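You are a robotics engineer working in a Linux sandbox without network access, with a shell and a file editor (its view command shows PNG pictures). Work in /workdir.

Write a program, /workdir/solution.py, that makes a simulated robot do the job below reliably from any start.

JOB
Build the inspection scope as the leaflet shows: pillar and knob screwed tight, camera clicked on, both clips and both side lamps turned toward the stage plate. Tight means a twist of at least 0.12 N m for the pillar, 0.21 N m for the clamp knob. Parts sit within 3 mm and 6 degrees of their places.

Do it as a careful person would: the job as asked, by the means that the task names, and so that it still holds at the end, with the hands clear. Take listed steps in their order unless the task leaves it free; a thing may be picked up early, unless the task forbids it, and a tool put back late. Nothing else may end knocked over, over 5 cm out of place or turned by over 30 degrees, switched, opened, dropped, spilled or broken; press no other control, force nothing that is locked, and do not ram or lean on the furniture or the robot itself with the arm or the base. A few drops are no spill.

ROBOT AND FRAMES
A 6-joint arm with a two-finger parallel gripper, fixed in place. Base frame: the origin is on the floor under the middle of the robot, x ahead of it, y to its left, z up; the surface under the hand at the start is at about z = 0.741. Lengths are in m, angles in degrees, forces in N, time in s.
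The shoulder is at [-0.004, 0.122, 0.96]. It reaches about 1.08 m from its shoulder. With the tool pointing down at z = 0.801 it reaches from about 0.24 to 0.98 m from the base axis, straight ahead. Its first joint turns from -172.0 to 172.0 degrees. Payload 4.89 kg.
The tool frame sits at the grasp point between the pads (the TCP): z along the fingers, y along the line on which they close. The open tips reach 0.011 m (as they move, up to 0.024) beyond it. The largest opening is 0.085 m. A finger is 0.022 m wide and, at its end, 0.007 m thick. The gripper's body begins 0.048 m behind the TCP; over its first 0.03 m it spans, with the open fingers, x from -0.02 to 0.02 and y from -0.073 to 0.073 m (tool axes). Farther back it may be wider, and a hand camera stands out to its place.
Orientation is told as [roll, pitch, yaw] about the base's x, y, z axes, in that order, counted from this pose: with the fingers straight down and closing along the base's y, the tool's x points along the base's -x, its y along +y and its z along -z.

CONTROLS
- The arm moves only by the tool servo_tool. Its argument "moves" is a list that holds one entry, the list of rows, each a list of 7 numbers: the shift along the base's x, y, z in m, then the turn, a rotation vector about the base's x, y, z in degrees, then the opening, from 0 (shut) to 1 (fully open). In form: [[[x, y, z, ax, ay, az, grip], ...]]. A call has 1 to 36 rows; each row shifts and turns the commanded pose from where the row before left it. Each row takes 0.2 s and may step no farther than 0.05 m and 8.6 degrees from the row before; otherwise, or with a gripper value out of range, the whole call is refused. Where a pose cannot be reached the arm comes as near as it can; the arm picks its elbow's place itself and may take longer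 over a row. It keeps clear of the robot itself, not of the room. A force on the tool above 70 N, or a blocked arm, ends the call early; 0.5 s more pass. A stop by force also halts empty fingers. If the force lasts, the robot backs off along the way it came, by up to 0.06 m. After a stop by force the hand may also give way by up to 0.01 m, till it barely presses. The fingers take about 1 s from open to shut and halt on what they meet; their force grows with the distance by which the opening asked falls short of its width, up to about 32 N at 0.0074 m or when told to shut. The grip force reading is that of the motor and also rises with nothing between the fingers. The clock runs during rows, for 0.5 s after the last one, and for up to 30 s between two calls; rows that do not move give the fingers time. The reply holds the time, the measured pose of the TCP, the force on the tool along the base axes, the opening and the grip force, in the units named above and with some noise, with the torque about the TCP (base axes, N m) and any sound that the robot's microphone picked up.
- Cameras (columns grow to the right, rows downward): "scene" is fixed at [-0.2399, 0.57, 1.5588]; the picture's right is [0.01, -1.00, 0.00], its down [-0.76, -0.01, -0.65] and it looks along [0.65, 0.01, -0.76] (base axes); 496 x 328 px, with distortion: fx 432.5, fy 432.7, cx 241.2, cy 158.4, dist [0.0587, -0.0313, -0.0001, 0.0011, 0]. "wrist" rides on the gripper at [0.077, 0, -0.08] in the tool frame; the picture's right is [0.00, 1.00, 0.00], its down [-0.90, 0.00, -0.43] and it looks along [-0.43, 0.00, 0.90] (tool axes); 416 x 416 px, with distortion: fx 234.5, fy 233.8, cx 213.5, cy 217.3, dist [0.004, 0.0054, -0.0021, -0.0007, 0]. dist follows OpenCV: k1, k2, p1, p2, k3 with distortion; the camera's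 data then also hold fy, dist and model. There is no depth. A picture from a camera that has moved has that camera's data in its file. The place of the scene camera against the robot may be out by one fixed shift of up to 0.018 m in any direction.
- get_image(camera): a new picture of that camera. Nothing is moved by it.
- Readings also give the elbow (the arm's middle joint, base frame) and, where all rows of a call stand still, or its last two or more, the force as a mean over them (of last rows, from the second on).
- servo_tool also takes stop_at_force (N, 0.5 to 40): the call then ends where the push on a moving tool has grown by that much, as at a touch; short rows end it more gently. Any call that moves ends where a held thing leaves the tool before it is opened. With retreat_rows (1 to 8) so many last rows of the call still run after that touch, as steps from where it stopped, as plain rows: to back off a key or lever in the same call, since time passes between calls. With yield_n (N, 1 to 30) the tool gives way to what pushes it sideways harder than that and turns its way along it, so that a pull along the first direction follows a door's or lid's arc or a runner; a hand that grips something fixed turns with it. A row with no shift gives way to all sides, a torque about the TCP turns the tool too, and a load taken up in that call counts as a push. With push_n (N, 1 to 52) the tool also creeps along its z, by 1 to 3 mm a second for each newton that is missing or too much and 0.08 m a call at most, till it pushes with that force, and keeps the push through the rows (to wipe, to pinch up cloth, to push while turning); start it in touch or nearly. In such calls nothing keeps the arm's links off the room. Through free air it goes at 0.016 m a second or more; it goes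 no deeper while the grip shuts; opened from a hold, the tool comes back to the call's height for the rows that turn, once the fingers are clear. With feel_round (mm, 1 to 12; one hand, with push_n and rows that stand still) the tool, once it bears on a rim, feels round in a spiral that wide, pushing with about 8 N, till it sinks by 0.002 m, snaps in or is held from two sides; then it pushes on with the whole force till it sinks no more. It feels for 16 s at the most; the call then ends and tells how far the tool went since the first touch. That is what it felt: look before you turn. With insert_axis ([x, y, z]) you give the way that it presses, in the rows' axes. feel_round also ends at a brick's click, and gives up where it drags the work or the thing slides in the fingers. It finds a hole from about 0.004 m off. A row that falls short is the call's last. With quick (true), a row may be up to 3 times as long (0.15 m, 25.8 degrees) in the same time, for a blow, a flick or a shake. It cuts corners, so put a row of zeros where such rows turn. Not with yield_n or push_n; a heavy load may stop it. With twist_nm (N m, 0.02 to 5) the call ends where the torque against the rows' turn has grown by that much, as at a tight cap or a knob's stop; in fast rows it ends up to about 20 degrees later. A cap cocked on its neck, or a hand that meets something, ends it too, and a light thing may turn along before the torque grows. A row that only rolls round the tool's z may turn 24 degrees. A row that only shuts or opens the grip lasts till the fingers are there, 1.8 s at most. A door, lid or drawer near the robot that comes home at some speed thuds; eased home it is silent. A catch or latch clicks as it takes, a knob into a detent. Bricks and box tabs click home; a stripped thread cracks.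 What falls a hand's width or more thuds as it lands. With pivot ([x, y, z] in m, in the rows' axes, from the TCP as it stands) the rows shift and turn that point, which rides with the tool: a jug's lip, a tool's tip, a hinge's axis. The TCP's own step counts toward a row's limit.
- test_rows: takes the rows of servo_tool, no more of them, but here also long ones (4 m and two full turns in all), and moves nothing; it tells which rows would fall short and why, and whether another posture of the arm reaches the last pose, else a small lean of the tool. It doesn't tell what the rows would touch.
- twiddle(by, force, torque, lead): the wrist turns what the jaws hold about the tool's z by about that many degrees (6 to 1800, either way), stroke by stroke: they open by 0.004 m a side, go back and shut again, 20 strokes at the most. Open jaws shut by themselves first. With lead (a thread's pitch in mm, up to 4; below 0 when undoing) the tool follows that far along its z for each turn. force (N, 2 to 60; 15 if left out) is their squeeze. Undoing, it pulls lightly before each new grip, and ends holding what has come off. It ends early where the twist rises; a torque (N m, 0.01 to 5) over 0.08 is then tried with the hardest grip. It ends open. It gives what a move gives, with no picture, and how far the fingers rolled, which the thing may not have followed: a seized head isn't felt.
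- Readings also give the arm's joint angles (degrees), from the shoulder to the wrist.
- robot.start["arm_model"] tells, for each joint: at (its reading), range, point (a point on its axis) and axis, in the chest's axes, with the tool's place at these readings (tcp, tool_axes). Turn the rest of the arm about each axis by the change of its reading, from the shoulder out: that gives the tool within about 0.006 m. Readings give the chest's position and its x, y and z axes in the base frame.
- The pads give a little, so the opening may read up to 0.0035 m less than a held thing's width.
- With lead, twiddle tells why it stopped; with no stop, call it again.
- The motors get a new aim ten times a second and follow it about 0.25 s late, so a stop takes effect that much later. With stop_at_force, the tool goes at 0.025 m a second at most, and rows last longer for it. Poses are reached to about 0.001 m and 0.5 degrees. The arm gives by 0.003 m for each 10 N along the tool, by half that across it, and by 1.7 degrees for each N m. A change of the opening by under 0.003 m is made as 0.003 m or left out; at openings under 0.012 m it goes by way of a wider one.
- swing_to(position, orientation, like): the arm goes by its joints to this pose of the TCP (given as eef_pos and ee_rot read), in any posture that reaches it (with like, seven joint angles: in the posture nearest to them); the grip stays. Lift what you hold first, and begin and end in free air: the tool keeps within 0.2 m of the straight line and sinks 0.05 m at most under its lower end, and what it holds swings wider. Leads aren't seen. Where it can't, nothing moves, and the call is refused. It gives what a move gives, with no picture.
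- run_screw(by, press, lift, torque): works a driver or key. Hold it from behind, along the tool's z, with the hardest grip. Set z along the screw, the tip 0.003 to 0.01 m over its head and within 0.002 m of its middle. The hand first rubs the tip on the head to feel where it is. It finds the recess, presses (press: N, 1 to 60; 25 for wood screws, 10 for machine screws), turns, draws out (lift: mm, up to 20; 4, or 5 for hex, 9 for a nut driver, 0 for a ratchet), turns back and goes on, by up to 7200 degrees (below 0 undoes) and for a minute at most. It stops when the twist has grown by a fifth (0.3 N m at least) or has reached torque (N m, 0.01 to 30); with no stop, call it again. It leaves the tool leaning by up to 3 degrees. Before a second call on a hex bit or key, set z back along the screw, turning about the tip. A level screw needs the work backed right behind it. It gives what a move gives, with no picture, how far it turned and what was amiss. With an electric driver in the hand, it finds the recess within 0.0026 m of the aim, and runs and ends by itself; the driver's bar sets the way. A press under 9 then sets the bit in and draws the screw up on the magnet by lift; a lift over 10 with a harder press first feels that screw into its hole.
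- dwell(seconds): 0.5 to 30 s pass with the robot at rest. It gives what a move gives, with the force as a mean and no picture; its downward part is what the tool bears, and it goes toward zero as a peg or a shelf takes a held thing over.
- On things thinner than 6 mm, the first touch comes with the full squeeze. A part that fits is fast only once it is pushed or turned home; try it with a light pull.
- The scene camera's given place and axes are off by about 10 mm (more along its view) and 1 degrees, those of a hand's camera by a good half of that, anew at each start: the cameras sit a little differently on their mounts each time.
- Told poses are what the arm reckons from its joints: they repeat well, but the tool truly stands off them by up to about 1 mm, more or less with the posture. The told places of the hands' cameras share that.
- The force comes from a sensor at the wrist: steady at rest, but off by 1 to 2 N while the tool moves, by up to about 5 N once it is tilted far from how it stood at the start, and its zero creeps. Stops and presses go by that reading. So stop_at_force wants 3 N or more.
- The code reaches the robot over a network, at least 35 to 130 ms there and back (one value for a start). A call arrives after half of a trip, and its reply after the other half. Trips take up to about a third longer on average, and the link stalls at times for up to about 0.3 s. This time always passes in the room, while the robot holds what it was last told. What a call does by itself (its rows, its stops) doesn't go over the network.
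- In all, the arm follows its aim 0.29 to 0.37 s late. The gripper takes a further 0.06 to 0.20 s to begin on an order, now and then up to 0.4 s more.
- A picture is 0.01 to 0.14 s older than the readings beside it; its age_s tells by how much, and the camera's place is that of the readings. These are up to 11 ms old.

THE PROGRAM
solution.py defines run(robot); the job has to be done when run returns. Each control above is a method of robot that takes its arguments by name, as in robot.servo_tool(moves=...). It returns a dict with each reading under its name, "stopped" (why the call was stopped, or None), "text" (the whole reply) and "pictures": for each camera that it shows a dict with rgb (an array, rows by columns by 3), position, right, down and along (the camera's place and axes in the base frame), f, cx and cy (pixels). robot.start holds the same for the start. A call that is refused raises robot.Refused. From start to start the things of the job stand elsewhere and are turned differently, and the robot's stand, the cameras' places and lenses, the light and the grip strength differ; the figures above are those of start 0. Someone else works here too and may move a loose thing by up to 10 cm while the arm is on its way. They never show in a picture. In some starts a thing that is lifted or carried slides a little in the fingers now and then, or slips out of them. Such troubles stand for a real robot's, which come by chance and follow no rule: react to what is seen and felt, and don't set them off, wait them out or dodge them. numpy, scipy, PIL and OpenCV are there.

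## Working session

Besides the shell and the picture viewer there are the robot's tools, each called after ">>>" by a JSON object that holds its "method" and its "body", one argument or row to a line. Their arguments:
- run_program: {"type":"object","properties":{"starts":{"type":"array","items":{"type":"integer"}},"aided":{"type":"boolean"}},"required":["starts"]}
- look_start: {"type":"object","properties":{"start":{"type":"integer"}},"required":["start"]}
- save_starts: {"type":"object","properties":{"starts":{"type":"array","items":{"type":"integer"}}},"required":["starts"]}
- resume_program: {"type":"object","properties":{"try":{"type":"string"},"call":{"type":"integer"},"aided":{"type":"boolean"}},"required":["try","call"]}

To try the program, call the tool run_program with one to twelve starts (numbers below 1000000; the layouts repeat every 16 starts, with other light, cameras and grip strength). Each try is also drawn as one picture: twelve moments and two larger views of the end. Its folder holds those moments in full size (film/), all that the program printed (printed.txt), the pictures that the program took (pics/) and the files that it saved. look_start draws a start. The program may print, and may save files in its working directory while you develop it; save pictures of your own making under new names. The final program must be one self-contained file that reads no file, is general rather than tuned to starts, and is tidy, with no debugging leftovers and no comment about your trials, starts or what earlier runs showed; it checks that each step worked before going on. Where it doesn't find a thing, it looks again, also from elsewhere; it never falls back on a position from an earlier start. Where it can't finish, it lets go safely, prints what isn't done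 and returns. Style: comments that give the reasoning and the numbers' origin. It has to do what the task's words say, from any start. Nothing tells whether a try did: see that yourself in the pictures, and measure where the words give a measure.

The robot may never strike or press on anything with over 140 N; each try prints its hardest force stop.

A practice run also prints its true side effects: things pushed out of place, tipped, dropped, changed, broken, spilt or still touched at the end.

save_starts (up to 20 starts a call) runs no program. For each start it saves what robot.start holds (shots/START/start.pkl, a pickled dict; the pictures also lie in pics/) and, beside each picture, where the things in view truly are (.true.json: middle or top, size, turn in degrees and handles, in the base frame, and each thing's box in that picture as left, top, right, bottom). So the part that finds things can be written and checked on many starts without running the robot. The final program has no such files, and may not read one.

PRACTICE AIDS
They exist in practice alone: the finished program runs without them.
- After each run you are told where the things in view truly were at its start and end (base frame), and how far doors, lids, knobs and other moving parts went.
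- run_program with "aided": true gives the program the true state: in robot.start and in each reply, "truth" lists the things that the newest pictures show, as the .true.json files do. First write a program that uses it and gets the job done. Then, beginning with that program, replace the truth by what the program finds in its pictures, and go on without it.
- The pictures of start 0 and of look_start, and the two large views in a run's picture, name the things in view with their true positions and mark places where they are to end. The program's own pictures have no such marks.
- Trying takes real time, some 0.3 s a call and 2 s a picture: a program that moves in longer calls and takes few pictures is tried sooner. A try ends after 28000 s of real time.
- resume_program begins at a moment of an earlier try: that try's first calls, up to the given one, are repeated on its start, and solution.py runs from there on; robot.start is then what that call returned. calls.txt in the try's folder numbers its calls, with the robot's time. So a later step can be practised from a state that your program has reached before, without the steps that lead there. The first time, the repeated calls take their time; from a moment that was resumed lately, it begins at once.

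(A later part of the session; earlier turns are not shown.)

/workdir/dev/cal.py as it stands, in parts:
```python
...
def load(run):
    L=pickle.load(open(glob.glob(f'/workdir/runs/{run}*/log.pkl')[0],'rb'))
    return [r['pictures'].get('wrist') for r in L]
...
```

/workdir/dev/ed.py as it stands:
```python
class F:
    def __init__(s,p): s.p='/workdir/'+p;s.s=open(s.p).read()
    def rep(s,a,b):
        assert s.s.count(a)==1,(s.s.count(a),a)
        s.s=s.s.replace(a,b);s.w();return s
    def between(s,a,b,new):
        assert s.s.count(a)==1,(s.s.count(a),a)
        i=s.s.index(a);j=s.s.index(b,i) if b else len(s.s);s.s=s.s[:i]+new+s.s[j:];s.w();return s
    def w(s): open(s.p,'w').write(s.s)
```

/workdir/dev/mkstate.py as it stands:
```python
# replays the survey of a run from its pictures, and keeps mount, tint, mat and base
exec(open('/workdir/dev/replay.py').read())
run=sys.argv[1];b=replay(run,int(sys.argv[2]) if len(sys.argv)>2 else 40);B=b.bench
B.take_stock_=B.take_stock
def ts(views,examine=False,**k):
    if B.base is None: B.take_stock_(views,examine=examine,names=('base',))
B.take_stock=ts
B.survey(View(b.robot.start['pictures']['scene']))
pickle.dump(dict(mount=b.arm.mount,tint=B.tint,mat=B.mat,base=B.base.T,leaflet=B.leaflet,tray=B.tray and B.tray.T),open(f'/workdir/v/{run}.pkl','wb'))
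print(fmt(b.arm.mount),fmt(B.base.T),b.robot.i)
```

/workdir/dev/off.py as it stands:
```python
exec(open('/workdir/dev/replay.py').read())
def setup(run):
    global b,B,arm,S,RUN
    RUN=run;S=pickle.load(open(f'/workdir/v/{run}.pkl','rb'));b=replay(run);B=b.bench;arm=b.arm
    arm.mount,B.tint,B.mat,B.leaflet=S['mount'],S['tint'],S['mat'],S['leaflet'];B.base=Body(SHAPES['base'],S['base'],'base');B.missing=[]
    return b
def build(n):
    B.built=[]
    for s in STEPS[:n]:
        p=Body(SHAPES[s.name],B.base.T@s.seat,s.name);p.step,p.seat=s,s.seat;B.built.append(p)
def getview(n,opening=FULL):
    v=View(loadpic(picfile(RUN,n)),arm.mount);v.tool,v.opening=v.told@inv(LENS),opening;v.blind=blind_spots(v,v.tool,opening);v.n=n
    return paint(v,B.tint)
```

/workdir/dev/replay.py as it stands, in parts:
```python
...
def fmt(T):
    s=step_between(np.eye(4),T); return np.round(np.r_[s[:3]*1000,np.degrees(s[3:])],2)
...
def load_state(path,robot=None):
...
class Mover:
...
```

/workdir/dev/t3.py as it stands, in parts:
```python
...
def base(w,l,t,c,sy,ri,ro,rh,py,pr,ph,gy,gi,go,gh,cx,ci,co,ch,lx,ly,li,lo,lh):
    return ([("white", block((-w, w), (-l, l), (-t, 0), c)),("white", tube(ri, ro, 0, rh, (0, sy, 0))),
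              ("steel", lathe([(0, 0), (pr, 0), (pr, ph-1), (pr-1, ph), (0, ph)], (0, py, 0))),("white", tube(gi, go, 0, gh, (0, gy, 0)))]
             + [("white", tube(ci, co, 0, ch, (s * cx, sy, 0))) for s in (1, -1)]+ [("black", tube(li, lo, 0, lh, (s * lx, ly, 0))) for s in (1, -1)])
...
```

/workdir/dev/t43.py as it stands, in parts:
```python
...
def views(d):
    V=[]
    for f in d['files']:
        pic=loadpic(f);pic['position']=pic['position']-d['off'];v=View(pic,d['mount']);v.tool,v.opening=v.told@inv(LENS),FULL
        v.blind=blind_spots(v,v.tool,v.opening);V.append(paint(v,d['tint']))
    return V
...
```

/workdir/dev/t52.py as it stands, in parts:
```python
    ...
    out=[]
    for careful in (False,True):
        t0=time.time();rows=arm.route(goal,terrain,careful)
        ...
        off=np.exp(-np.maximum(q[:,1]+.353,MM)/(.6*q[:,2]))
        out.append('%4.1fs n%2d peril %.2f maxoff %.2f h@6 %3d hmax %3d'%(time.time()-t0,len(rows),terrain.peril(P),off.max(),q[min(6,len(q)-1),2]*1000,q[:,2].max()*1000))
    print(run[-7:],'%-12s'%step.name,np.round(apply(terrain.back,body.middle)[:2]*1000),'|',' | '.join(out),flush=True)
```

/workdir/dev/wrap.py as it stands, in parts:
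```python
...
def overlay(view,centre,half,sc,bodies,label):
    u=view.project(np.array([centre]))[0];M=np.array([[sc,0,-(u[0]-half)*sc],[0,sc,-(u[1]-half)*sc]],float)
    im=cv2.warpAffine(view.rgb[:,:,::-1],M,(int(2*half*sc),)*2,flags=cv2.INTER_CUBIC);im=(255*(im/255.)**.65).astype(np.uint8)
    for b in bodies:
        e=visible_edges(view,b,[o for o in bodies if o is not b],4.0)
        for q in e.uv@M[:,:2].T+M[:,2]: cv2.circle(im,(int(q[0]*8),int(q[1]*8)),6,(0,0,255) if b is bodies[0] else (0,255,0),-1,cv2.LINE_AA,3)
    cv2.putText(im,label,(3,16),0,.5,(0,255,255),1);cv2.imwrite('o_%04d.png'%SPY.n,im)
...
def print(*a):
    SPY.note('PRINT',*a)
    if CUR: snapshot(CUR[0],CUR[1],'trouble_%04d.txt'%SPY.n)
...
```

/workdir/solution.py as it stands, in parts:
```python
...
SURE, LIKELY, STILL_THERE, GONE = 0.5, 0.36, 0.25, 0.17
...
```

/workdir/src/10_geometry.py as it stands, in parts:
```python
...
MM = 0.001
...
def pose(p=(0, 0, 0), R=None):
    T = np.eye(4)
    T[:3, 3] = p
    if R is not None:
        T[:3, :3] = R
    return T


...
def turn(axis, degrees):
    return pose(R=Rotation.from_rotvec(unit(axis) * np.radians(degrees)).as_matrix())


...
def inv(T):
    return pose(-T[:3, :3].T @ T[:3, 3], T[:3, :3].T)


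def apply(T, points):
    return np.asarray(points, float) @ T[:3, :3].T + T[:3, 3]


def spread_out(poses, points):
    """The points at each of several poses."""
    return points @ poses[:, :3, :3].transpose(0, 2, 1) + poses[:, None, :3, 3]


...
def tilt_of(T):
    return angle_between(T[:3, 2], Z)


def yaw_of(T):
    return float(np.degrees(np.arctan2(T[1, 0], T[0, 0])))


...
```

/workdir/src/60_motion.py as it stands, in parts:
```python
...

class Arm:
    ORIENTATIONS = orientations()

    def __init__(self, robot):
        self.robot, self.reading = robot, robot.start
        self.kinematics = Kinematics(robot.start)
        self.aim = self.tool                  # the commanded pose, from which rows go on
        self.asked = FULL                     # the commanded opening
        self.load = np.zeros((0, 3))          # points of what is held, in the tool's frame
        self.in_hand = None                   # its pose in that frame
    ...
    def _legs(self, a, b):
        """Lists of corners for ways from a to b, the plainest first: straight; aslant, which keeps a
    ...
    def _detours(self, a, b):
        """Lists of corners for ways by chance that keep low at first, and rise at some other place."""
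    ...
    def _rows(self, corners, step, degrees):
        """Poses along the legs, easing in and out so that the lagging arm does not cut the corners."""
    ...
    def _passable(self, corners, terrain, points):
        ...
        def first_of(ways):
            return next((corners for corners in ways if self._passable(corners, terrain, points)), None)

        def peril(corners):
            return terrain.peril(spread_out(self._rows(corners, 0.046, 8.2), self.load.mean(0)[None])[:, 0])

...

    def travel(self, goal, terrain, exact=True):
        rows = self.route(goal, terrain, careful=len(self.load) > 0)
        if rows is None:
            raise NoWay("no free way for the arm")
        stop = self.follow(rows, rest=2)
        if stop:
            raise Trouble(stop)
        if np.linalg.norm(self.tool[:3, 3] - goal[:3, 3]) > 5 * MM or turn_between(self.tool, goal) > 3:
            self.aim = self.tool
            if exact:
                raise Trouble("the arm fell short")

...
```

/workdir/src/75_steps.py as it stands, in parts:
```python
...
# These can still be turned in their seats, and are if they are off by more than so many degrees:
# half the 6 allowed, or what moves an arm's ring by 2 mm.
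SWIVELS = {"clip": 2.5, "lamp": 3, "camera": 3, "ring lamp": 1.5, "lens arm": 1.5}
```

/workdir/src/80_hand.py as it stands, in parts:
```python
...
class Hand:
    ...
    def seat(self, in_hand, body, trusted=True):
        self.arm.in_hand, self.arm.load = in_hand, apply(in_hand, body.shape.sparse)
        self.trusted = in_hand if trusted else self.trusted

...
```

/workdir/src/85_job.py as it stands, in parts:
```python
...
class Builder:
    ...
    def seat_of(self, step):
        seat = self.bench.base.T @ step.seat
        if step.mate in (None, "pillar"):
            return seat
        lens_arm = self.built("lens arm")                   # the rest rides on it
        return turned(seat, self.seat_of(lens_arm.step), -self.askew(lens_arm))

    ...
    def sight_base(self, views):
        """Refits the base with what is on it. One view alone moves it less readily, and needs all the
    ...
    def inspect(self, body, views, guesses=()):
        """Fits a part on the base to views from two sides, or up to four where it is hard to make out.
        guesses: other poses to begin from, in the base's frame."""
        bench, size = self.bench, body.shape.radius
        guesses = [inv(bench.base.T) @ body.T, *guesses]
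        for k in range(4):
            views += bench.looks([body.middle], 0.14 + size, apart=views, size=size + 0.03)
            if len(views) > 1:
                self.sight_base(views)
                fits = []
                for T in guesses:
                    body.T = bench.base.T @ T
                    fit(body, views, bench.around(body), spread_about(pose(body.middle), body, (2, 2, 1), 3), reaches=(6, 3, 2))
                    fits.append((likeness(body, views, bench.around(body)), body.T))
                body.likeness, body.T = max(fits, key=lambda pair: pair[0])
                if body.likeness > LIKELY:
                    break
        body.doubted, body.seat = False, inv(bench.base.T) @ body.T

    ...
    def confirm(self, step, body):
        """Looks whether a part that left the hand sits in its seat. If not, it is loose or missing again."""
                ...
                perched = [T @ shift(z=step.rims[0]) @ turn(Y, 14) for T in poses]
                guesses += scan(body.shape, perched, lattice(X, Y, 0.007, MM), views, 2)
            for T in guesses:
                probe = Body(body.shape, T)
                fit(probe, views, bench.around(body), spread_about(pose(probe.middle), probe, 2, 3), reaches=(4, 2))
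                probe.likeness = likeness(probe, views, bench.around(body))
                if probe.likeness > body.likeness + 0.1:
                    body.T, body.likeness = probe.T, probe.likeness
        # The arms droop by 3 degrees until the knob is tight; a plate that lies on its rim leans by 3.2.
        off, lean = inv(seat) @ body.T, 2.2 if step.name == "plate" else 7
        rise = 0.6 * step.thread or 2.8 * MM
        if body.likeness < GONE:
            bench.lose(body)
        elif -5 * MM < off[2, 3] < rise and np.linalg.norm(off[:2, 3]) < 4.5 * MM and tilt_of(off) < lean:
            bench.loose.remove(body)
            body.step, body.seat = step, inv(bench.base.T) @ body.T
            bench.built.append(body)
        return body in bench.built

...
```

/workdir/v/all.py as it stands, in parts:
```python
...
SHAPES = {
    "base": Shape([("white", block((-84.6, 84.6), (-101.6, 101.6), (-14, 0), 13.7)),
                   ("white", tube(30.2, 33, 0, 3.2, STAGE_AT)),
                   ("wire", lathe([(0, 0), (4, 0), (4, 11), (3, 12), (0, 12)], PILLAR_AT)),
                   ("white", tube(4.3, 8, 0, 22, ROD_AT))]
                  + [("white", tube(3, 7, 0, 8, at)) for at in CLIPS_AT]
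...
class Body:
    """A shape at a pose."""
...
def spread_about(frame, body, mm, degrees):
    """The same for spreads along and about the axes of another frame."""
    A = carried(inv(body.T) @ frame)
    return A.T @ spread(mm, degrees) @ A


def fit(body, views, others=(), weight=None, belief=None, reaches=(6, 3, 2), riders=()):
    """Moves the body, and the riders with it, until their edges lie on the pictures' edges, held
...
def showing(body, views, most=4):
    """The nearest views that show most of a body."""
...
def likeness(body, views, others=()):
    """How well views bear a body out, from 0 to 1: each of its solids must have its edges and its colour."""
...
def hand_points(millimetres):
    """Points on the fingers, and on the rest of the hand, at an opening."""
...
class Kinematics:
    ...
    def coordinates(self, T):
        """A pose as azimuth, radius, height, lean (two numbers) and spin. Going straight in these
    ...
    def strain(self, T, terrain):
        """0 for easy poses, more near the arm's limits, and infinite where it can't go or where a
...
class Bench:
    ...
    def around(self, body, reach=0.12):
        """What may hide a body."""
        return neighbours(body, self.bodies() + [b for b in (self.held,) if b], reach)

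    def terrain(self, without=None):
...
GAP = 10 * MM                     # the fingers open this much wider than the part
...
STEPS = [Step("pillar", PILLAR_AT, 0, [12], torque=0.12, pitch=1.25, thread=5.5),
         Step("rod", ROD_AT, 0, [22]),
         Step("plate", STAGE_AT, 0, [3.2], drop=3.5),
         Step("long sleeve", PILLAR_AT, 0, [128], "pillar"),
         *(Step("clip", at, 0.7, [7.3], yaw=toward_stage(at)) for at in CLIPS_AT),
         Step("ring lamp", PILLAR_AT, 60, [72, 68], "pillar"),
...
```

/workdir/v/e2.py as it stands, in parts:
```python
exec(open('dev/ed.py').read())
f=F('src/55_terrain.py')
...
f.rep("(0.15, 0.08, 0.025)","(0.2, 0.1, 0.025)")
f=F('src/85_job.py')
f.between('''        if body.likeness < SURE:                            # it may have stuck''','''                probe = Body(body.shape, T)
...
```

```bash
cd /workdir; cat > v/e3.py <<'E'
exec(open('dev/ed.py').read())
f=F('src/85_job.py')
f.rep('''        # The arms droop by 3 degrees until the knob is tight; a plate that lies on its rim leans by 3.2.
        off, lean = inv(seat) @ body.T, 2.2 if step.name == "plate" else 7
        rise = 0.6 * step.thread or 2.8 * MM
''','''        # The arms droop by 3 degrees until the knob is tight; a plate that lies on its rim leans by 3.2.
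        # A clip's pin has 0.7 mm of play, and the views add as much.
        off, lean = inv(seat) @ body.T, 2.2 if step.name == "plate" else 7
        rise, aside = 0.6 * step.thread or 2.8 * MM, (1.8 if step.name == "clip" else 4.5) * MM
''')
f.rep("np.linalg.norm(off[:2, 3]) < 4.5 * MM and tilt_of(off) < lean:","np.linalg.norm(off[:2, 3]) < aside and tilt_of(off) < lean:")
E
python v/e3.py
cat > dev/t53.py <<'E'
# the new confirm on recorded views of clips
exec(open('/workdir/dev/off.py').read())
import re
def trial(b,step,views,yaw,label):
    B=b.bench;it=iter(views[1:]);b.arm.picture=lambda:views[0]
    B.looks=lambda *a,**k:[v for v in [next(it,None)] if v]
    B.checked=lambda v:v
    body=Body(SHAPES['clip'],b.seat_of(step)@turn(Z,yaw),'clip');t0=time.time();r=b.confirm(step,body)
    print(label,r,'%.2f'%body.likeness,fmt(inv(b.seat_of(step))@body.T),'%.1fs'%(time.time()-t0),flush=True)
if sys.argv[1]=='63':
    setup('033_start63');build(4);trial(b,STEPS[4],[getview(n,0.011+GAP) for n in (258,260)],0,'63')
for run in sys.argv[2:]:
    log=open(f'/workdir/runs/{run}/log.txt').read().split('\n');i=None
    calls=[l.split() for l in open(f'/workdir/runs/{run}/calls.txt')]
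    pics=[int(c[0]) for c in calls if c[3]=='get_image'];last=0
    for l in log:
        if '=====' in l: i=int(l.split()[2])
        if re.match(r'\d+ (home|took clip)',l): last=int(l.split()[0])
        m=re.match(r'(\d+) confirm clip True ([\d.]+) \[(.*)\]',l)
        if m and os.path.exists(f'/workdir/runs/{run}/state_{i:02d}.txt'):
            b,_=load_state(f'/workdir/runs/{run}/state_{i:02d}.txt',Mover());B=b.bench;arm=b.arm;RUN=run
            B.loose=[p for p in B.loose if p.name!='clip']
            ns=[n for n in pics if last<n<=int(m[1])]
            trial(b,STEPS[i],[getview(n,0.011+GAP) for n in ns],float(m[3].split()[5]),f'{run} {ns} was {m[2]}')
E
(timeout 400 python dev/t53.py 63 032_start50 032_start51 032_start52 032_start53 032_start54 028_start36 028_start45 & timeout 400 python dev/t53.py x 032_start55 032_start57 032_start58 032_start47 028_start56 028_start48 028_start60 028_start43; wait)
```

```text
63 False 0.72 [ 4.41  0.51  8.48  0.68 14.8  -0.62] 1.1s
032_start55 [226, 228] was 0.49 True 0.49 [ 0.15  0.22  0.04  0.41 -0.98  0.54] 1.1s
032_start55 [258, 260] was 0.61 True 0.61 [ 0.17  0.33 -0.18  0.19 -0.68 -0.12] 0.8s
032_start50 [264, 266] was 0.59 True 0.59 [ 0.59 -0.24  0.02 -0.67 -1.23  0.26] 1.3s
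032_start57 [233, 235] was 0.64 True 0.64 [ 0.34  0.06 -0.17 -0.25 -1.02 -0.32] 0.6s
032_start57 [268, 270] was 0.51 True 0.52 [-0.05 -0.07  0.55  0.22 -0.06  0.46] 1.3s
032_start50 [336, 338, 340] was 0.47 True 0.47 [  0.08   0.12  -0.38   0.04  -2.24 164.01] 2.3s
032_start58 [233, 235] was 0.54 True 0.55 [ 0.12 -0.2   0.18  0.34 -0.79 -0.45] 0.6s
032_start50 [352, 354] was 0.55 True 0.55 [ 0.07  0.25 -0.54  0.77 -0.79 -0.83] 0.7s
032_start58 [264, 266] was 0.60 True 0.60 [-0.2   0.33  0.45  0.5   0.02  0.43] 1.1s
032_start51 [209, 211] was 0.68 True 0.69 [ 0.33  0.25  0.14  0.09 -0.55 -0.46] 0.6s
032_start47 [278, 280] was 0.59 True 0.58 [ 0.44 -0.13  0.17  0.28 -0.12 -0.5 ] 0.9s
032_start51 [242, 244] was 0.61 True 0.61 [ 0.12 -0.05 -0.06 -0.85 -0.06 -0.04] 0.8s
032_start47 [314, 316] was 0.68 True 0.67 [ 0.48  0.27 -0.38 -0.59 -1.3  -0.27] 0.9s
032_start52 [226, 228] was 0.73 True 0.73 [ 0.36 -0.23  0.33 -0.33 -0.46  0.62] 0.8s
028_start56 [347, 349] was 0.69 True 0.69 [ 0.17 -0.11  0.02 -0.34 -0.75  0.54] 0.9s
032_start52 [375, 377] was 0.44 True 0.45 [-0.07  0.39 -0.35  1.61 -1.29 -1.5 ] 0.8s
028_start56 [407, 409] was 0.68 True 0.69 [  0.84  -0.01   0.08   1.3   -0.93 -29.62] 0.7s
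032_start53 [269, 271] was 0.60 True 0.60 [ 0.31  0.03  0.02 -0.24 -0.52 -0.34] 1.3s
028_start56 [420, 422] was 0.65 True 0.65 [ 0.52 -0.02  0.04  0.49 -1.13 -0.11] 1.1s
032_start53 [307, 309] was 0.61 True 0.62 [ 0.08  0.06  0.42  0.45 -0.19  0.05] 0.6s
028_start48 [284, 286] was 0.68 True 0.68 [-0.27 -0.2   0.24 -0.56 -0.47 -0.04] 0.9s
032_start54 [201, 203] was 0.47 True 0.47 [ 0.27 -0.03  0.1  -0.17 -1.03 -0.05] 1.0s
028_start48 [322, 324] was 0.55 True 0.56 [  0.11   0.03   0.06  -0.    -0.2  149.14] 0.8s
032_start54 [232, 234] was 0.60 True 0.60 [ 0.05  0.43  0.13  1.58 -0.49  0.04] 0.8s
028_start48 [344, 346] was 0.66 True 0.66 [ 0.15 -0.21 -0.37  0.03 -0.25  1.66] 0.7s
028_start36 [420, 422] was 0.64 True 0.63 [ 0.5   0.02 -0.15 -0.45 -1.07  0.59] 0.8s
028_start60 [356, 358] was 0.65 True 0.65 [-0.19 -0.63  0.19 -1.06 -0.78  0.5 ] 0.7s
028_start45 [197, 199] was 0.69 True 0.70 [ 0.14 -0.36  0.13 -0.4  -0.19  0.21] 0.7s
028_start60 [388, 390] was 0.58 True 0.59 [-0.01  0.25  0.19  0.12 -0.38  0.13] 0.7s
028_start45 [229, 231] was 0.65 True 0.65 [-0.04 -0.03  0.22  0.14 -0.27 -0.77] 0.8s
028_start43 [292, 294] was 0.63 True 0.64 [-0.15  0.07 -0.37 -1.17 -0.4  -0.38] 0.6s
028_start43 [324, 326] was 0.60 True 0.59 [ 0.42  0.5  -0.67  0.29 -1.73 -0.28] 0.6s
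```

```bash
cd /workdir; python dev/mkstate.py 033_start68; cat > dev/t54.py <<'E'
exec(open('/workdir/dev/off.py').read())
run=sys.argv[1];setup(run);build(11);step=STEPS[int(sys.argv[2])];lo=int(sys.argv[3]);yaw=float(sys.argv[4])
calls=[int(l.split()[0]) for l in open(f'/workdir/runs/{run}/calls.txt') if 'get_image' in l]
for n in [n for n in calls if n>=lo]:
    v=getview(n,0.025);p=Body(SHAPES['lamp'],b.seat_of(step)@turn(Z,yaw),'lamp')
    if not showing(p,[v]) or np.linalg.norm(v.eye-p.middle)>.27: continue
    b.sight_base([v]);p.T=b.seat_of(step)@turn(Z,yaw);fit(p,[v],B.around(p),spread_about(pose(p.middle),p,(2,2,1),3),reaches=(6,3,2))
    print(n,'%.2f'%likeness(p,[v],B.around(p)),fmt(inv(b.seat_of(step))@p.T),'eye',np.round(apply(inv(b.seat_of(step)),v.eye)*1000),'base %.1f'%yaw_of(B.base.T),flush=True)
E
python dev/t54.py 033_start68 12 520 -3
```

```text
[-3.3  -3.34  4.84  0.43  0.26 -0.2 ] [466.09 632.26 754.94  -0.     0.   -41.43] 15
521 0.05 [ 0.56  1.9   0.13  0.81  1.08 -4.12] eye [ 62.  34. 297.] base -41.6
529 0.02 [ 0.49 -2.68  0.04 -2.51  0.29 -2.18] eye [-16. -89. 221.] base -41.7
568 0.01 [-0.22  0.02  0.02  0.05 -0.51 -3.08] eye [140. 105. 189.] base -41.7
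571 0.01 [ 0.24  0.96  0.02  0.49  2.15 -3.9 ] eye [137. 103. 159.] base -41.8
574 0.01 [ 0.62 -0.44  0.08 -0.03  2.09 -2.89] eye [137. 103. 159.] base -41.7
581 0.01 [ 0.09 -0.19  0.17  0.2   1.77 -3.34] eye [161. 131. 168.] base -41.6
583 0.00 [ 0.  0.  0. -0. -0. -3.] eye [201.  18. 181.] base -41.5
586 0.00 [ 0.  0.  0. -0. -0. -3.] eye [120.  72. 187.] base -41.5
595 0.00 [ 0.  0.  0.  0. -0. -3.] eye [109.  70. 187.] base -41.6
619 0.11 [-1.91  0.35  0.37 -0.    1.66 -3.15] eye [ -8. -26. 193.] base -42.0
622 0.06 [-0.11  1.67  0.05  2.42 -0.74 -3.73] eye [ -8. -27. 163.] base -42.0
625 0.07 [-0.16  1.97 -0.29  2.07  0.42 -3.28] eye [ -9. -27. 163.] base -42.0
632 0.08 [-0.54 -0.2   0.08  0.37  1.36 -1.7 ] eye [-18. -57. 171.] base -41.9
634 0.08 [ 0.98  0.06 -0.3   0.2  -1.17 -8.82] eye [ 30.  46. 196.] base -41.7
637 0.05 [-1.71 -4.47  0.23 -5.69  2.69 -3.91] eye [-13. -29. 184.] base -41.9
645 0.13 [-0.17  0.72 -0.    1.85  0.96 -3.21] eye [-31.  -6. 185.] base -41.9
647 0.32 [ 1.03 -0.09 -0.79 -0.22 -1.79 -7.23] eye [   6. -118.  152.] base -41.7
650 0.20 [ 1.28  0.58 -0.15  0.3  -1.17 -3.33] eye [ -86. -104.  123.] base -41.5
658 0.16 [-1.92 -0.04 -0.32 -1.14  2.53 -6.67] eye [-134.   10.  122.] base -41.4
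660 0.07 [-0.28 -2.54  0.08 -3.14 -0.23 -2.83] eye [-32. -52. 192.] base -41.6
663 0.17 [-0.14 -3.14  0.42 -4.42 -0.09  0.68] eye [-70. -87. 152.] base -41.5
671 0.47 [-1.   -0.94  0.46 -1.66  0.48 -6.89] eye [-111.    8.  151.] base -41.6
673 0.57 [-1.5  -2.34  0.06 -2.73  1.79 -5.97] eye [-26. -64. 191.] base -41.6
679 0.55 [-0.62 -2.77  0.07 -2.94  1.03 -5.94] eye [-16. -90. 222.] base -41.8
699 0.48 [ 0.51 -3.05 -0.22 -2.66 -0.14 -4.68] eye [ 52. -69. 283.] base -41.7
702 0.43 [ 1.93 -4.52 -0.6  -3.73 -1.71 -3.98] eye [ 52. -70. 283.] base -41.7
709 0.52 [-0.16 -0.73 -0.06 -0.63  0.39 -4.8 ] eye [ 52. -70. 279.] base -41.7
```

```bash
cd /workdir; cat > dev/t55.py <<'E'
exec(open('/workdir/dev/off.py').read())
run=sys.argv[1];setup(run);build(11);step=STEPS[12]
V=[getview(n,0.025) for n in (671,673)];b.sight_base(V);seat=b.seat_of(step);ims=[]
for yaw in (3,0,-3,-6):
    p=Body(SHAPES['lamp'],seat@turn(Z,yaw),'lamp');fit(p,V,B.around(p),spread_about(pose(p.middle),p,(2,2,1),3),reaches=(6,3,2))
    print(yaw,'%.2f'%likeness(p,V,B.around(p)),fmt(inv(seat)@p.T),'askew %.1f'%-yaw_of(inv(seat)@p.T))
    fit(p,V,B.around(p),spread_about(pose(p.middle),p,(2,2,1),3),reaches=(3,2));print('    again %.2f'%likeness(p,V,B.around(p)),fmt(inv(seat)@p.T))
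    ims.append(np.vstack([overlay(v,p.middle,60,2.5,[p,B.base]) for v in V]))
cv2.imwrite('/workdir/v/a.png',np.hstack(ims))
E
python dev/t55.py 033_start68; sed -n 655,680p runs/033_start68/calls.txt | awk '{printf "%s:%s:%s ", $1,$2,substr($4,1,3)}'
```

```text
3 0.52 [-1.37 -1.26 -0.09 -1.95  1.48 -5.56] askew 5.6
    again 0.53 [-1.36 -1.37 -0.02 -2.16  1.43 -6.  ]
0 0.53 [-1.32 -1.31 -0.03 -2.04  1.38 -5.84] askew 5.9
    again 0.52 [-1.32 -1.39 -0.01 -2.19  1.38 -6.09]
-3 0.53 [-1.21 -1.33 -0.01 -2.08  1.22 -6.06] askew 6.1
    again 0.53 [-1.31 -1.43  0.01 -2.22  1.34 -6.13]
-6 0.52 [-1.2  -1.35  0.03 -2.1   1.2  -6.15] askew 6.2
    again 0.53 [-1.22 -1.38  0.02 -2.16  1.22 -6.21]
655:1713.8:ser 656:1715.5:ser 657:1718.6:ser 658:1718.7:get 659:1725.8:ser 660:1725.8:get 661:1729.1:ser 662:1733.9:ser 663:1733.9:get 664:1735.3:ser 665:1738.4:ser 666:1740.5:ser 667:1742.2:ser 668:1749.1:ser 669:1750.8:ser 670:1753.9:ser 671:1753.9:get 672:1761.0:ser 673:1761.1:get 674:1765.4:ser 675:1765.4:get 676:1767.8:ser 677:1767.9:get 678:1773.2:ser 679:1773.3:get 680:1778.3:ser 
```

View /workdir/v/a.png

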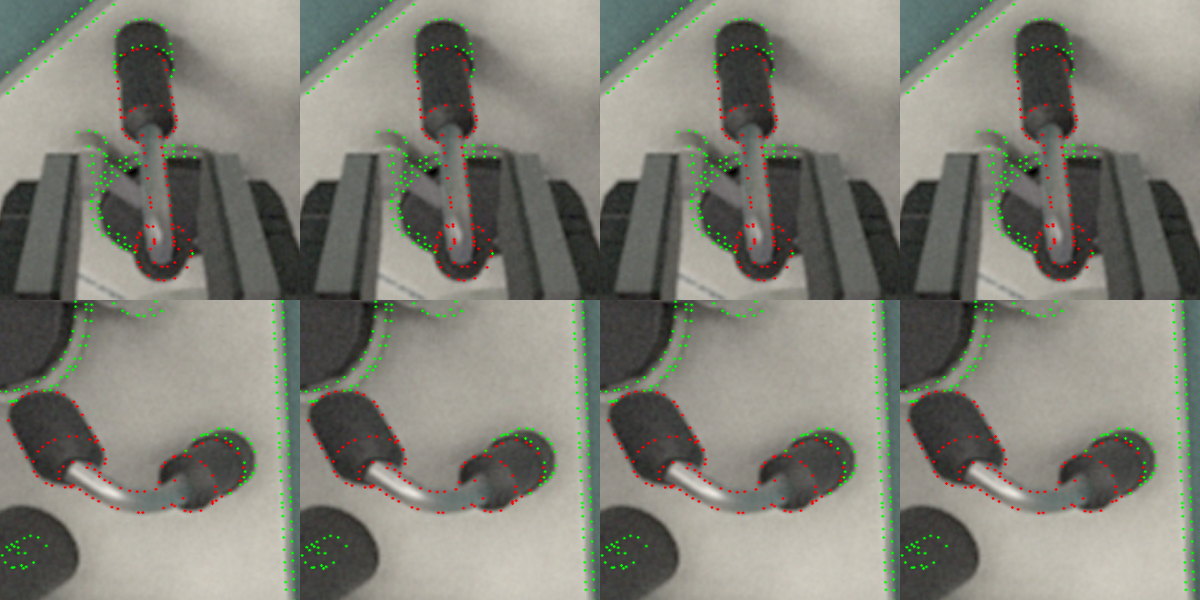

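```bash
cd /workdir; cat > v/e4.py <<'E'
exec(open('dev/ed.py').read())
f=F('src/75_steps.py')
f.rep('# half the 6 allowed, or what','# well within the 6 allowed, or what')
f.rep('"lamp": 3,','"lamp": 2.2,')
f=F('src/85_job.py')
f.rep('''        guesses: other poses to begin from, in the base's frame."""''','''        A lamp takes three, to tell its turn from its lean. guesses: other poses to begin from, in the base's frame."""''')
f.rep('''                if body.likeness > LIKELY:
                    break
        body.doubted, body.seat''','''                if body.likeness > LIKELY and (body.name != "lamp" or len(views) > 2):
                    break
        body.doubted, body.seat''')
E
python v/e4.py; cp solution.py v/solution_033.py; cat src/*.py > solution.py; python -m py_compile solution.py && python dev/undef.py solution.py | grep -v "unused local"; diff v/solution_033.py solution.py; (timeout 100 python dev/t52.py 032_start50,032_start52 11,12 & timeout 100 python dev/t52.py 028_start34 2,6,13,14,15; wait)
```

```text
unused globals ['run']
unused attrs set() {'__init__'}
1028a1029,1034
>     def peril(self, points):
>         """The price of carrying a part through points. One that falls rolls some 20 mm and bounces on
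>         by 0.6 of its height, and the table ends 35 mm in front of the mat."""
>         _, y, height = np.maximum(apply(self.back, points) + Y * (MAT_SIZE[1] / 2 + 0.035), MM).T
>         return (np.exp(-y / (0.02 + 0.6 * height)) + height / 2).sum()
> 
1165a1172,1181
>     def _detours(self, a, b):
>         """Lists of corners for ways by chance that keep low at first, and rise at some other place."""
>         up = np.array([0, 0, 1.0, 0, 0, 0])
>         for _ in range(800):
>             along, turned_by = self.chance.uniform(0, 0.8), np.clip(self.chance.uniform(-0.5, 1.5), 0, 1)
>             via = a + (b - a) * np.repeat([along, 0, turned_by], (2, 1, 3))
>             via[:3] += self.chance.normal((0, 0, 0.05), (0.2, 0.1, 0.025))
>             top = max(via[2], b[2]) + max(0.0, self.chance.uniform(-0.06, 0.12))
>             yield [a, a + up * 0.025, via, via + up * (top - via[2]) * self.chance.integers(2), b + up * (top - b[2]), b]
> 
1197,1198c1213,1215
<     def route(self, goal, terrain):
<         """Rows that take the hand and its load to a pose, clear of everything; None if none are found."""
---
>     def route(self, goal, terrain, careful=False):
>         """Rows that take the hand and its load to a pose, clear of everything; None if none are found.
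>         careful: a detour is taken where it keeps the load much lower, or farther from the table's edge."""
1201,1204c1218,1231
<         for corners in self._legs(self.kinematics.coordinates(self.aim), self.kinematics.coordinates(goal)):
<             if self._passable(corners, terrain, points):
<                 return self._rows(corners, 0.046, 8.2)
<         return None
---
>         a, b = map(self.kinematics.coordinates, (self.aim, goal))
> 
>         def first_of(ways):
>             return next((corners for corners in ways if self._passable(corners, terrain, points)), None)
> 
>         def peril(corners):
>             return terrain.peril(spread_out(self._rows(corners, 0.046, 8.2), self.load.mean(0)[None])[:, 0])
> 
>         way = first_of(self._legs(a, b))
>         if way and careful:
>             limit = 0.85 * peril(way)
>             priced = sorted(((peril(corners), corners) for corners in self._detours(a, b)), key=lambda pair: pair[0])
>             way = first_of(corners for price, corners in priced if price < limit) or way
>         return way and self._rows(way, 0.046, 8.2)
1207c1234
<         rows = self.route(goal, terrain)
---
>         rows = self.route(goal, terrain, careful=len(self.load) > 0)
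1904,1905c1931,1932
< # half the 6 allowed, or what moves an arm's ring by 2 mm.
< SWIVELS = {"clip": 2.5, "lamp": 3, "camera": 3, "ring lamp": 1.5, "lens arm": 1.5}
---
> # well within the 6 allowed, or what moves an arm's ring by 2 mm.
> SWIVELS = {"clip": 2.5, "lamp": 2.2, "camera": 3, "ring lamp": 1.5, "lens arm": 1.5}
2020c2047
<             may_turn = near.likeness < 0.4 or self.rise_for(believed) < 5 * MM
---
>             may_turn = self.rise_for(believed) < 5 * MM
2375c2402
<         guesses: other poses to begin from, in the base's frame."""
---
>         A lamp takes three, to tell its turn from its lean. guesses: other poses to begin from, in the base's frame."""
2388c2415
<                 if body.likeness > LIKELY:
---
>                 if body.likeness > LIKELY and (body.name != "lamp" or len(views) > 2):
2407c2434
<         if body.likeness < SURE:                            # it may have stuck on its way, or slid on
---
>         if body.likeness < SURE or step.name == "clip":     # it may have stuck on its way, or slid on
2410c2437,2441
<             for T in scan(body.shape, poses, np.arange(0, step.rims[0] + 0.004, MM)[:, None] * Z, views, 3):
---
>             guesses = scan(body.shape, poses, np.arange(0, step.rims[0] + 0.004, MM)[:, None] * Z, views, 3)
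>             if step.name == "clip":                         # beside its hole, it leans on its blade by 14 degrees
>                 perched = [T @ shift(z=step.rims[0]) @ turn(Y, 14) for T in poses]
>                 guesses += scan(body.shape, perched, lattice(X, Y, 0.007, MM), views, 2)
>             for T in guesses:
2416a2448
>         # A clip's pin has 0.7 mm of play, and the views add as much.
2418c2450
<         rise = 0.6 * step.thread or 2.8 * MM
---
>         rise, aside = 0.6 * step.thread or 2.8 * MM, (1.8 if step.name == "clip" else 4.5) * MM
2421c2453
<         elif -5 * MM < off[2, 3] < rise and np.linalg.norm(off[:2, 3]) < 4.5 * MM and tilt_of(off) < lean:
---
>         elif -5 * MM < off[2, 3] < rise and np.linalg.norm(off[:2, 3]) < aside and tilt_of(off) < lean:
start50 lamp         [ 367. -105.] |  0.0s n47 peril 14.30 maxoff 0.37 h@6 179 hmax 182 |  2.1s n41 peril 6.64 maxoff 0.17 h@6  65 hmax 103
start34 plate        [-280.  -56.] |  0.0s n45 peril 9.74 maxoff 0.12 h@6 196 hmax 196 |  2.6s n49 peril 5.55 maxoff 0.14 h@6  50 hmax 162
start34 ring lamp    [-257.   35.] |  0.1s n64 peril 17.40 maxoff 0.15 h@6 223 hmax 260 |  2.6s n65 peril 14.58 maxoff 0.20 h@6 100 hmax 296
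start50 lamp         [ -10. -250.] |  0.0s n34 peril 12.80 maxoff 0.47 h@6 220 hmax 243 |  2.4s n31 peril 9.62 maxoff 0.50 h@6  80 hmax 217
start52 lamp         [345. 111.] |  0.0s n41 peril 10.71 maxoff 0.38 h@6 210 hmax 242 |  3.6s n41 peril 10.71 maxoff 0.38 h@6 210 hmax 242
start52 lamp         [ 129. -145.] |  0.0s n31 peril 11.02 maxoff 0.39 h@6 228 hmax 242 |  3.1s n30 peril 8.25 maxoff 0.26 h@6 121 hmax 149
```

```bash
cd /workdir; cp -r src v/src_034; cat > v/e5.py <<'E'
exec(open('dev/ed.py').read())
f=F('src/60_motion.py')
f.between('''    def _detours(self, a, b):''','''    def _rows(self, corners''','''    def _varied(self, corners):
        """The corners of a way, with one of the inner ones moved, dropped or added by chance."""
        corners, k = list(corners), self.chance.integers(1, len(corners))
        kind = self.chance.integers(3) if k < len(corners) - 1 else 0
        near = corners[k] if kind else corners[k - 1] + (corners[k] - corners[k - 1]) * self.chance.uniform(0, 1)
        step = self.chance.normal(0, (0.15, 0.08, 0.05, 0.2, 0.2, 0.5)) * (self.chance.uniform(size=6) < 0.5)
        corners[k:k + (kind > 0)] = [near + step * self.chance.uniform(0.2, 1.5)] * (kind < 2)
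        return corners

''')
f.between('''        def first_of(ways):''','''        return way and''','''        def peril(corners):
            return terrain.peril(spread_out(self._rows(corners, 0.046, 8.2), self.load.mean(0)[None])[:, 0])

        way = next((corners for corners in self._legs(a, b) if self._passable(corners, terrain, points)), None)
        if way and careful:
            least = peril(way)
            for _ in range(900):
                other = self._varied(way)
                price = peril(other)
                if price < 0.98 * least and self._passable(other, terrain, points):
                    way, least = other, price
''')
E
python v/e5.py;(timeout 200 python dev/t52.py 032_start50,032_start52,028_start48,028_start34 11,12 & timeout 200 python dev/t52.py 028_start34 0,2,3,4,6,7,8; wait)
```

```text
Traceback (most recent call last):
  File "/workdir/dev/t52.py", line 18, in <module>
    t0=time.time();rows=arm.route(goal,terrain,careful)
                        ~~~~~~~~~^^^^^^^^^^^^^^^^^^^^^^
  File "<string>", line 1226, in route
  File "<string>", line 1178, in _varied
TypeError: can't multiply sequence by non-int of type 'numpy.bool'
Traceback (most recent call last):
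  File "/workdir/dev/t52.py", line 18, in <module>
    t0=time.time();rows=arm.route(goal,terrain,careful)
                        ~~~~~~~~~^^^^^^^^^^^^^^^^^^^^^^
  File "<string>", line 1226, in route
  File "<string>", line 1178, in _varied
TypeError: can't multiply sequence by non-int of type 'numpy.bool'
```

```bash
cd /workdir; sed -i 's/corners\[k:k + (kind > 0)\] = \[near + step \* self.chance.uniform(0.2, 1.5)\] \* (kind < 2)/corners[k:k + (kind > 0)] = [near + step * self.chance.uniform(0.2, 1.5)] if kind < 2 else []/' src/60_motion.py;(timeout 200 python dev/t52.py 032_start50,032_start52,028_start48,028_start34 11,12 & timeout 200 python dev/t52.py 028_start34 0,2,3,4,6,7,8; wait)
```

```text
start34 pillar       [320. -23.] |  0.0s n38 peril 11.20 maxoff 0.17 h@6 277 hmax 277 |  1.5s n29 peril 6.26 maxoff 0.13 h@6 179 hmax 253
start50 lamp         [ 367. -105.] |  0.0s n47 peril 14.30 maxoff 0.37 h@6 179 hmax 182 |  1.6s n42 peril 7.90 maxoff 0.24 h@6  88 hmax 247
start34 plate        [-280.  -56.] |  0.0s n45 peril 9.74 maxoff 0.12 h@6 196 hmax 196 |  1.4s n39 peril 4.32 maxoff 0.12 h@6  73 hmax 190
start50 lamp         [ -10. -250.] |  0.0s n34 peril 12.80 maxoff 0.47 h@6 220 hmax 243 |  1.2s n28 peril 6.91 maxoff 0.21 h@6 154 hmax 237
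start52 lamp         [345. 111.] |  0.0s n41 peril 10.71 maxoff 0.38 h@6 210 hmax 242 |  2.0s n43 peril 4.98 maxoff 0.09 h@6  93 hmax 246
start52 lamp         [ 129. -145.] |  0.0s n31 peril 11.02 maxoff 0.39 h@6 228 hmax 242 |  1.5s n35 peril 5.08 maxoff 0.11 h@6 177 hmax 246
start48 lamp         [ 137. -327.] |  0.0s n28 peril 12.00 maxoff 0.73 h@6 172 hmax 193 |  1.2s n27 peril 3.85 maxoff 0.16 h@6 137 hmax 137
start48 lamp         [  92. -114.] |  0.0s n32 peril 9.16 maxoff 0.33 h@6 182 hmax 182 |  1.3s n21 peril 2.21 maxoff 0.05 h@6 131 hmax 131
start34 lamp         [ 366. -105.] |  0.0s n41 peril 5.04 maxoff 0.14 h@6  77 hmax  92 |  1.8s n42 peril 3.17 maxoff 0.04 h@6  62 hmax  80
start34 lamp         [-195. -220.] |  0.0s n17 peril 2.75 maxoff 0.10 h@6  58 hmax  72 |  1.3s n17 peril 1.91 maxoff 0.08 h@6  66 hmax  68
start34 long sleeve  [ 261. -201.] |  0.0s n24 peril 5.17 maxoff 0.12 h@6 112 hmax 261 |  1.0s n23 peril 3.25 maxoff 0.09 h@6 106 hmax 231
start34 clip         [ -19. -310.] |  0.0s n13 peril 2.54 maxoff 0.25 h@6  79 hmax  97 |  1.2s n13 peril 1.95 maxoff 0.10 h@6  70 hmax  79
start34 ring lamp    [-257.   35.] |  0.1s n64 peril 17.40 maxoff 0.15 h@6 223 hmax 260 |  1.3s n57 peril 9.02 maxoff 0.10 h@6 191 hmax 207
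start34 short sleeve [285. 164.] |  0.0s n21 peril 2.95 maxoff 0.08 h@6 214 hmax 214 |  0.8s n17 peril 1.95 maxoff 0.08 h@6 143 hmax 214
start34 lens arm     [-344. -220.] |  0.0s n45 peril 10.91 maxoff 0.15 h@6  86 hmax 260 |  1.6s n47 peril 5.58 maxoff 0.10 h@6  59 hmax 210
```

```bash
cd /workdir; cat > v/e6.py <<'E'
exec(open('dev/ed.py').read())
f=F('src/60_motion.py')
f.between('''    def route(self, goal, terrain, careful=False):''','''    def travel(self''','''    def _price(self, corners, terrain):
        """The price of a way for the load, and for the arm."""
        T = self._rows(corners, *STRIDE)
        return (terrain.peril(spread_out(T, self.load.mean(0)[None])[:, 0])
                + 0.15 * np.minimum(self.kinematics.strain(T, terrain), 3).sum())

    def route(self, goal, terrain, refinements=0):
        """Rows that take the hand and its load to a pose, clear of everything; None if none are found.
        refinements: how many small changes are tried, to keep the load low and away from the table's edge."""
        fingers, rest = hand_points(round(self.opening / MM))
        points = np.r_[fingers[::3], rest[::2], self.load]
        ways = self._legs(self.kinematics.coordinates(self.aim), self.kinematics.coordinates(goal))
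        way = next((corners for corners in ways if self._passable(corners, terrain, points)), None)
        if way is None:
            return None
        least = refinements and self._price(way, terrain)
        for _ in range(refinements):
            other = self._varied(way)
            price = self._price(other, terrain)
            if price < 0.98 * least and self._passable(other, terrain, points):
                way, least = other, price
        return self._rows(way, *STRIDE)

''')
f.rep("rows = self.route(goal, terrain, careful=len(self.load) > 0)","rows = self.route(goal, terrain, 900 if len(self.load) else 0)")
f.rep('''class Arm:
    ORIENTATIONS''','''STRIDE = 0.046, 8.2           # a row's longest step and turn, just under what the robot takes


class Arm:
    ORIENTATIONS''')
E
python v/e6.py; sed -i 's/for careful in (False,True)/for careful in (0,900)/' dev/t52.py; sed -i "s/terrain.peril(P),off.max()/terrain.peril(P),off.max()/; s/        out.append('%4.1fs/        st=np.r_[arm.aim[None],rows];assert np.linalg.norm(np.diff(st[:,:3,3],axis=0),axis=1).max()<.0499 and turn_between(st[1:],st[:-1]).max()<8.59,(np.linalg.norm(np.diff(st[:,:3,3],axis=0),axis=1).max(),turn_between(st[1:],st[:-1]).max())\n        out.append('%4.1fs/" dev/t52.py; (timeout 300 python dev/t52.py 032_start50,032_start52,028_start48,028_start34,032_start51,032_start53,032_start57 11,12 & timeout 300 python dev/t52.py 028_start34,032_start52 0,1,2,3,4,6,7,8,9,10,13,14,15; wait)
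```

```text
start34 pillar       [320. -23.] |  0.0s n38 peril 11.20 maxoff 0.17 h@6 277 hmax 277 |  1.6s n28 peril 4.36 maxoff 0.10 h@6 184 hmax 196
start50 lamp         [ 367. -105.] |  0.0s n47 peril 14.30 maxoff 0.37 h@6 179 hmax 182 |  2.1s n42 peril 7.90 maxoff 0.24 h@6  88 hmax 247
start34 rod          [259. -21.] |  0.0s n15 peril 1.59 maxoff 0.02 h@6 140 hmax 156 |  1.0s n12 peril 1.13 maxoff 0.01 h@6 134 hmax 141
start34 plate        [-280.  -56.] |  0.0s n45 peril 9.74 maxoff 0.12 h@6 196 hmax 196 |  1.9s n39 peril 4.36 maxoff 0.12 h@6  67 hmax 191
start50 lamp         [ -10. -250.] |  0.0s n34 peril 12.80 maxoff 0.47 h@6 220 hmax 243 |  2.2s n30 peril 7.66 maxoff 0.29 h@6 197 hmax 217
start52 lamp         [345. 111.] |  0.1s n41 peril 10.71 maxoff 0.38 h@6 210 hmax 242 |  2.0s n34 peril 4.91 maxoff 0.14 h@6 140 hmax 273
start52 lamp         [ 129. -145.] |  0.0s n31 peril 11.02 maxoff 0.39 h@6 228 hmax 242 |  2.1s n32 peril 6.67 maxoff 0.18 h@6 197 hmax 215
start48 lamp         [ 137. -327.] |  0.0s n28 peril 12.00 maxoff 0.73 h@6 172 hmax 193 |  1.5s n27 peril 3.85 maxoff 0.16 h@6 137 hmax 137
start48 lamp         [  92. -114.] |  0.0s n32 peril 9.16 maxoff 0.33 h@6 182 hmax 182 |  1.6s n21 peril 2.21 maxoff 0.05 h@6 131 hmax 131
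start34 lamp         [ 366. -105.] |  0.0s n41 peril 5.04 maxoff 0.14 h@6  77 hmax  92 |  2.2s n42 peril 3.17 maxoff 0.04 h@6  62 hmax  80
start34 lamp         [-195. -220.] |  0.0s n17 peril 2.75 maxoff 0.10 h@6  58 hmax  72 |  1.5s n17 peril 1.91 maxoff 0.08 h@6  66 hmax  68
start51 lamp         [-158. -219.] |  0.0s n12 peril 0.54 maxoff 0.00 h@6  51 hmax  57 |  1.3s n13 peril 0.52 maxoff 0.00 h@6  51 hmax  57
start51 lamp         [-160. -235.] |  0.0s n26 peril 4.07 maxoff 0.08 h@6  81 hmax 153 |  1.5s n26 peril 1.67 maxoff 0.02 h@6  69 hmax 103
start53 lamp         [ 165. -284.] |  0.0s n50 peril 20.16 maxoff 0.54 h@6 171 hmax 193 |  1.7s n54 peril 4.09 maxoff 0.12 h@6 140 hmax 140
start53 lamp         [ 208. -132.] |  0.0s n45 peril 14.62 maxoff 0.25 h@6 228 hmax 244 |  2.4s n36 peril 4.15 maxoff 0.06 h@6 146 hmax 179
start57 lamp         [-227. -210.] |  0.0s n73 peril 31.95 maxoff 0.43 h@6 227 hmax 303 |  2.1s n70 peril 7.32 maxoff 0.07 h@6 165 hmax 229
start57 lamp         [  39. -251.] |  0.0s n20 peril 3.72 maxoff 0.14 h@6  92 hmax  92 |  1.7s n20 peril 3.43 maxoff 0.12 h@6  92 hmax  93
start34 long sleeve  [ 261. -201.] |  0.0s n24 peril 5.17 maxoff 0.12 h@6 112 hmax 261 |  1.4s n27 peril 4.24 maxoff 0.12 h@6  86 hmax 258
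start34 clip         [ -19. -310.] |  0.0s n13 peril 2.54 maxoff 0.25 h@6  79 hmax  97 |  1.4s n13 peril 1.95 maxoff 0.10 h@6  70 hmax  79
start34 ring lamp    [-257.   35.] |  0.1s n64 peril 17.40 maxoff 0.15 h@6 223 hmax 260 |  1.9s n63 peril 6.08 maxoff 0.10 h@6 103 hmax 207
start34 short sleeve [285. 164.] |  0.0s n21 peril 2.95 maxoff 0.08 h@6 214 hmax 214 |  1.1s n17 peril 1.96 maxoff 0.08 h@6 143 hmax 214
start34 lens arm     [-344. -220.] |  0.0s n45 peril 10.91 maxoff 0.15 h@6  86 hmax 260 |  1.6s n45 peril 5.75 maxoff 0.10 h@6  61 hmax 210
start34 washer       [ 320. -232.] |  0.0s n21 peril 3.25 maxoff 0.08 h@6  82 hmax 216 |  1.4s n23 peril 2.35 maxoff 0.07 h@6  61 hmax 216
start34 knob         [ 160. -305.] |  0.0s n20 peril 10.08 maxoff 0.69 h@6 214 hmax 214 |  1.1s n16 peril 3.55 maxoff 0.09 h@6 146 hmax 214
start52 pillar       [319. -23.] |  0.0s n38 peril 10.26 maxoff 0.15 h@6 277 hmax 277 |  1.2s n28 peril 5.66 maxoff 0.19 h@6 199 hmax 240
start52 rod          [255. -23.] |  0.0s n15 peril 1.62 maxoff 0.02 h@6 140 hmax 157 |  1.0s n12 peril 1.21 maxoff 0.02 h@6 138 hmax 142
start52 plate        [-168. -180.] |  0.0s n13 peril 1.09 maxoff 0.02 h@6  91 hmax 106 |  1.4s n13 peril 0.85 maxoff 0.02 h@6  83 hmax 106
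start52 long sleeve  [222.  51.] |  0.0s n18 peril 3.17 maxoff 0.15 h@6 146 hmax 281 |  1.2s n16 peril 2.23 maxoff 0.10 h@6 148 hmax 231
start52 clip         [101. -75.] |  0.0s n28 peril 2.25 maxoff 0.03 h@6  79 hmax 117 |  1.4s n27 peril 1.20 maxoff 0.00 h@6  65 hmax 107
start52 ring lamp    [-198.    9.] |  0.0s n14 peril 2.10 maxoff 0.14 h@6 146 hmax 237 |  1.3s n14 peril 2.05 maxoff 0.13 h@6 144 hmax 234
start52 short sleeve [-42.  67.] |  0.0s n13 peril 1.83 maxoff 0.08 h@6 202 hmax 215 |  0.9s n11 peril 1.39 maxoff 0.08 h@6 194 hmax 215
start52 lens arm     [-310.  -32.] |  0.0s n17 peril 2.29 maxoff 0.12 h@6 102 hmax 225 |  1.2s n19 peril 2.11 maxoff 0.10 h@6  67 hmax 222
start52 washer       [ 320. -232.] |  0.0s n46 peril 8.58 maxoff 0.10 h@6  71 hmax 231 |  1.8s n50 peril 5.46 maxoff 0.10 h@6  60 hmax 231
start52 knob         [  56. -271.] |  0.0s n25 peril 10.49 maxoff 0.53 h@6 215 hmax 215 |  1.0s n21 peril 5.45 maxoff 0.19 h@6 164 hmax 215
start52 lens         [  -9. -264.] |  0.0s n37 peril 19.24 maxoff 0.55 h@6 241 hmax 254 |  1.6s n34 peril 9.74 maxoff 0.24 h@6 169 hmax 249
start52 adapter      [167.  50.] |  0.0s n24 peril 6.20 maxoff 0.22 h@6 232 hmax 265 |  1.0s n19 peril 3.53 maxoff 0.20 h@6 195 hmax 245
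start52 camera       [203. -75.] |  0.0s n29 peril 9.57 maxoff 0.25 h@6 229 hmax 284 |  1.4s n21 peril 5.10 maxoff 0.22 h@6 176 hmax 282
```

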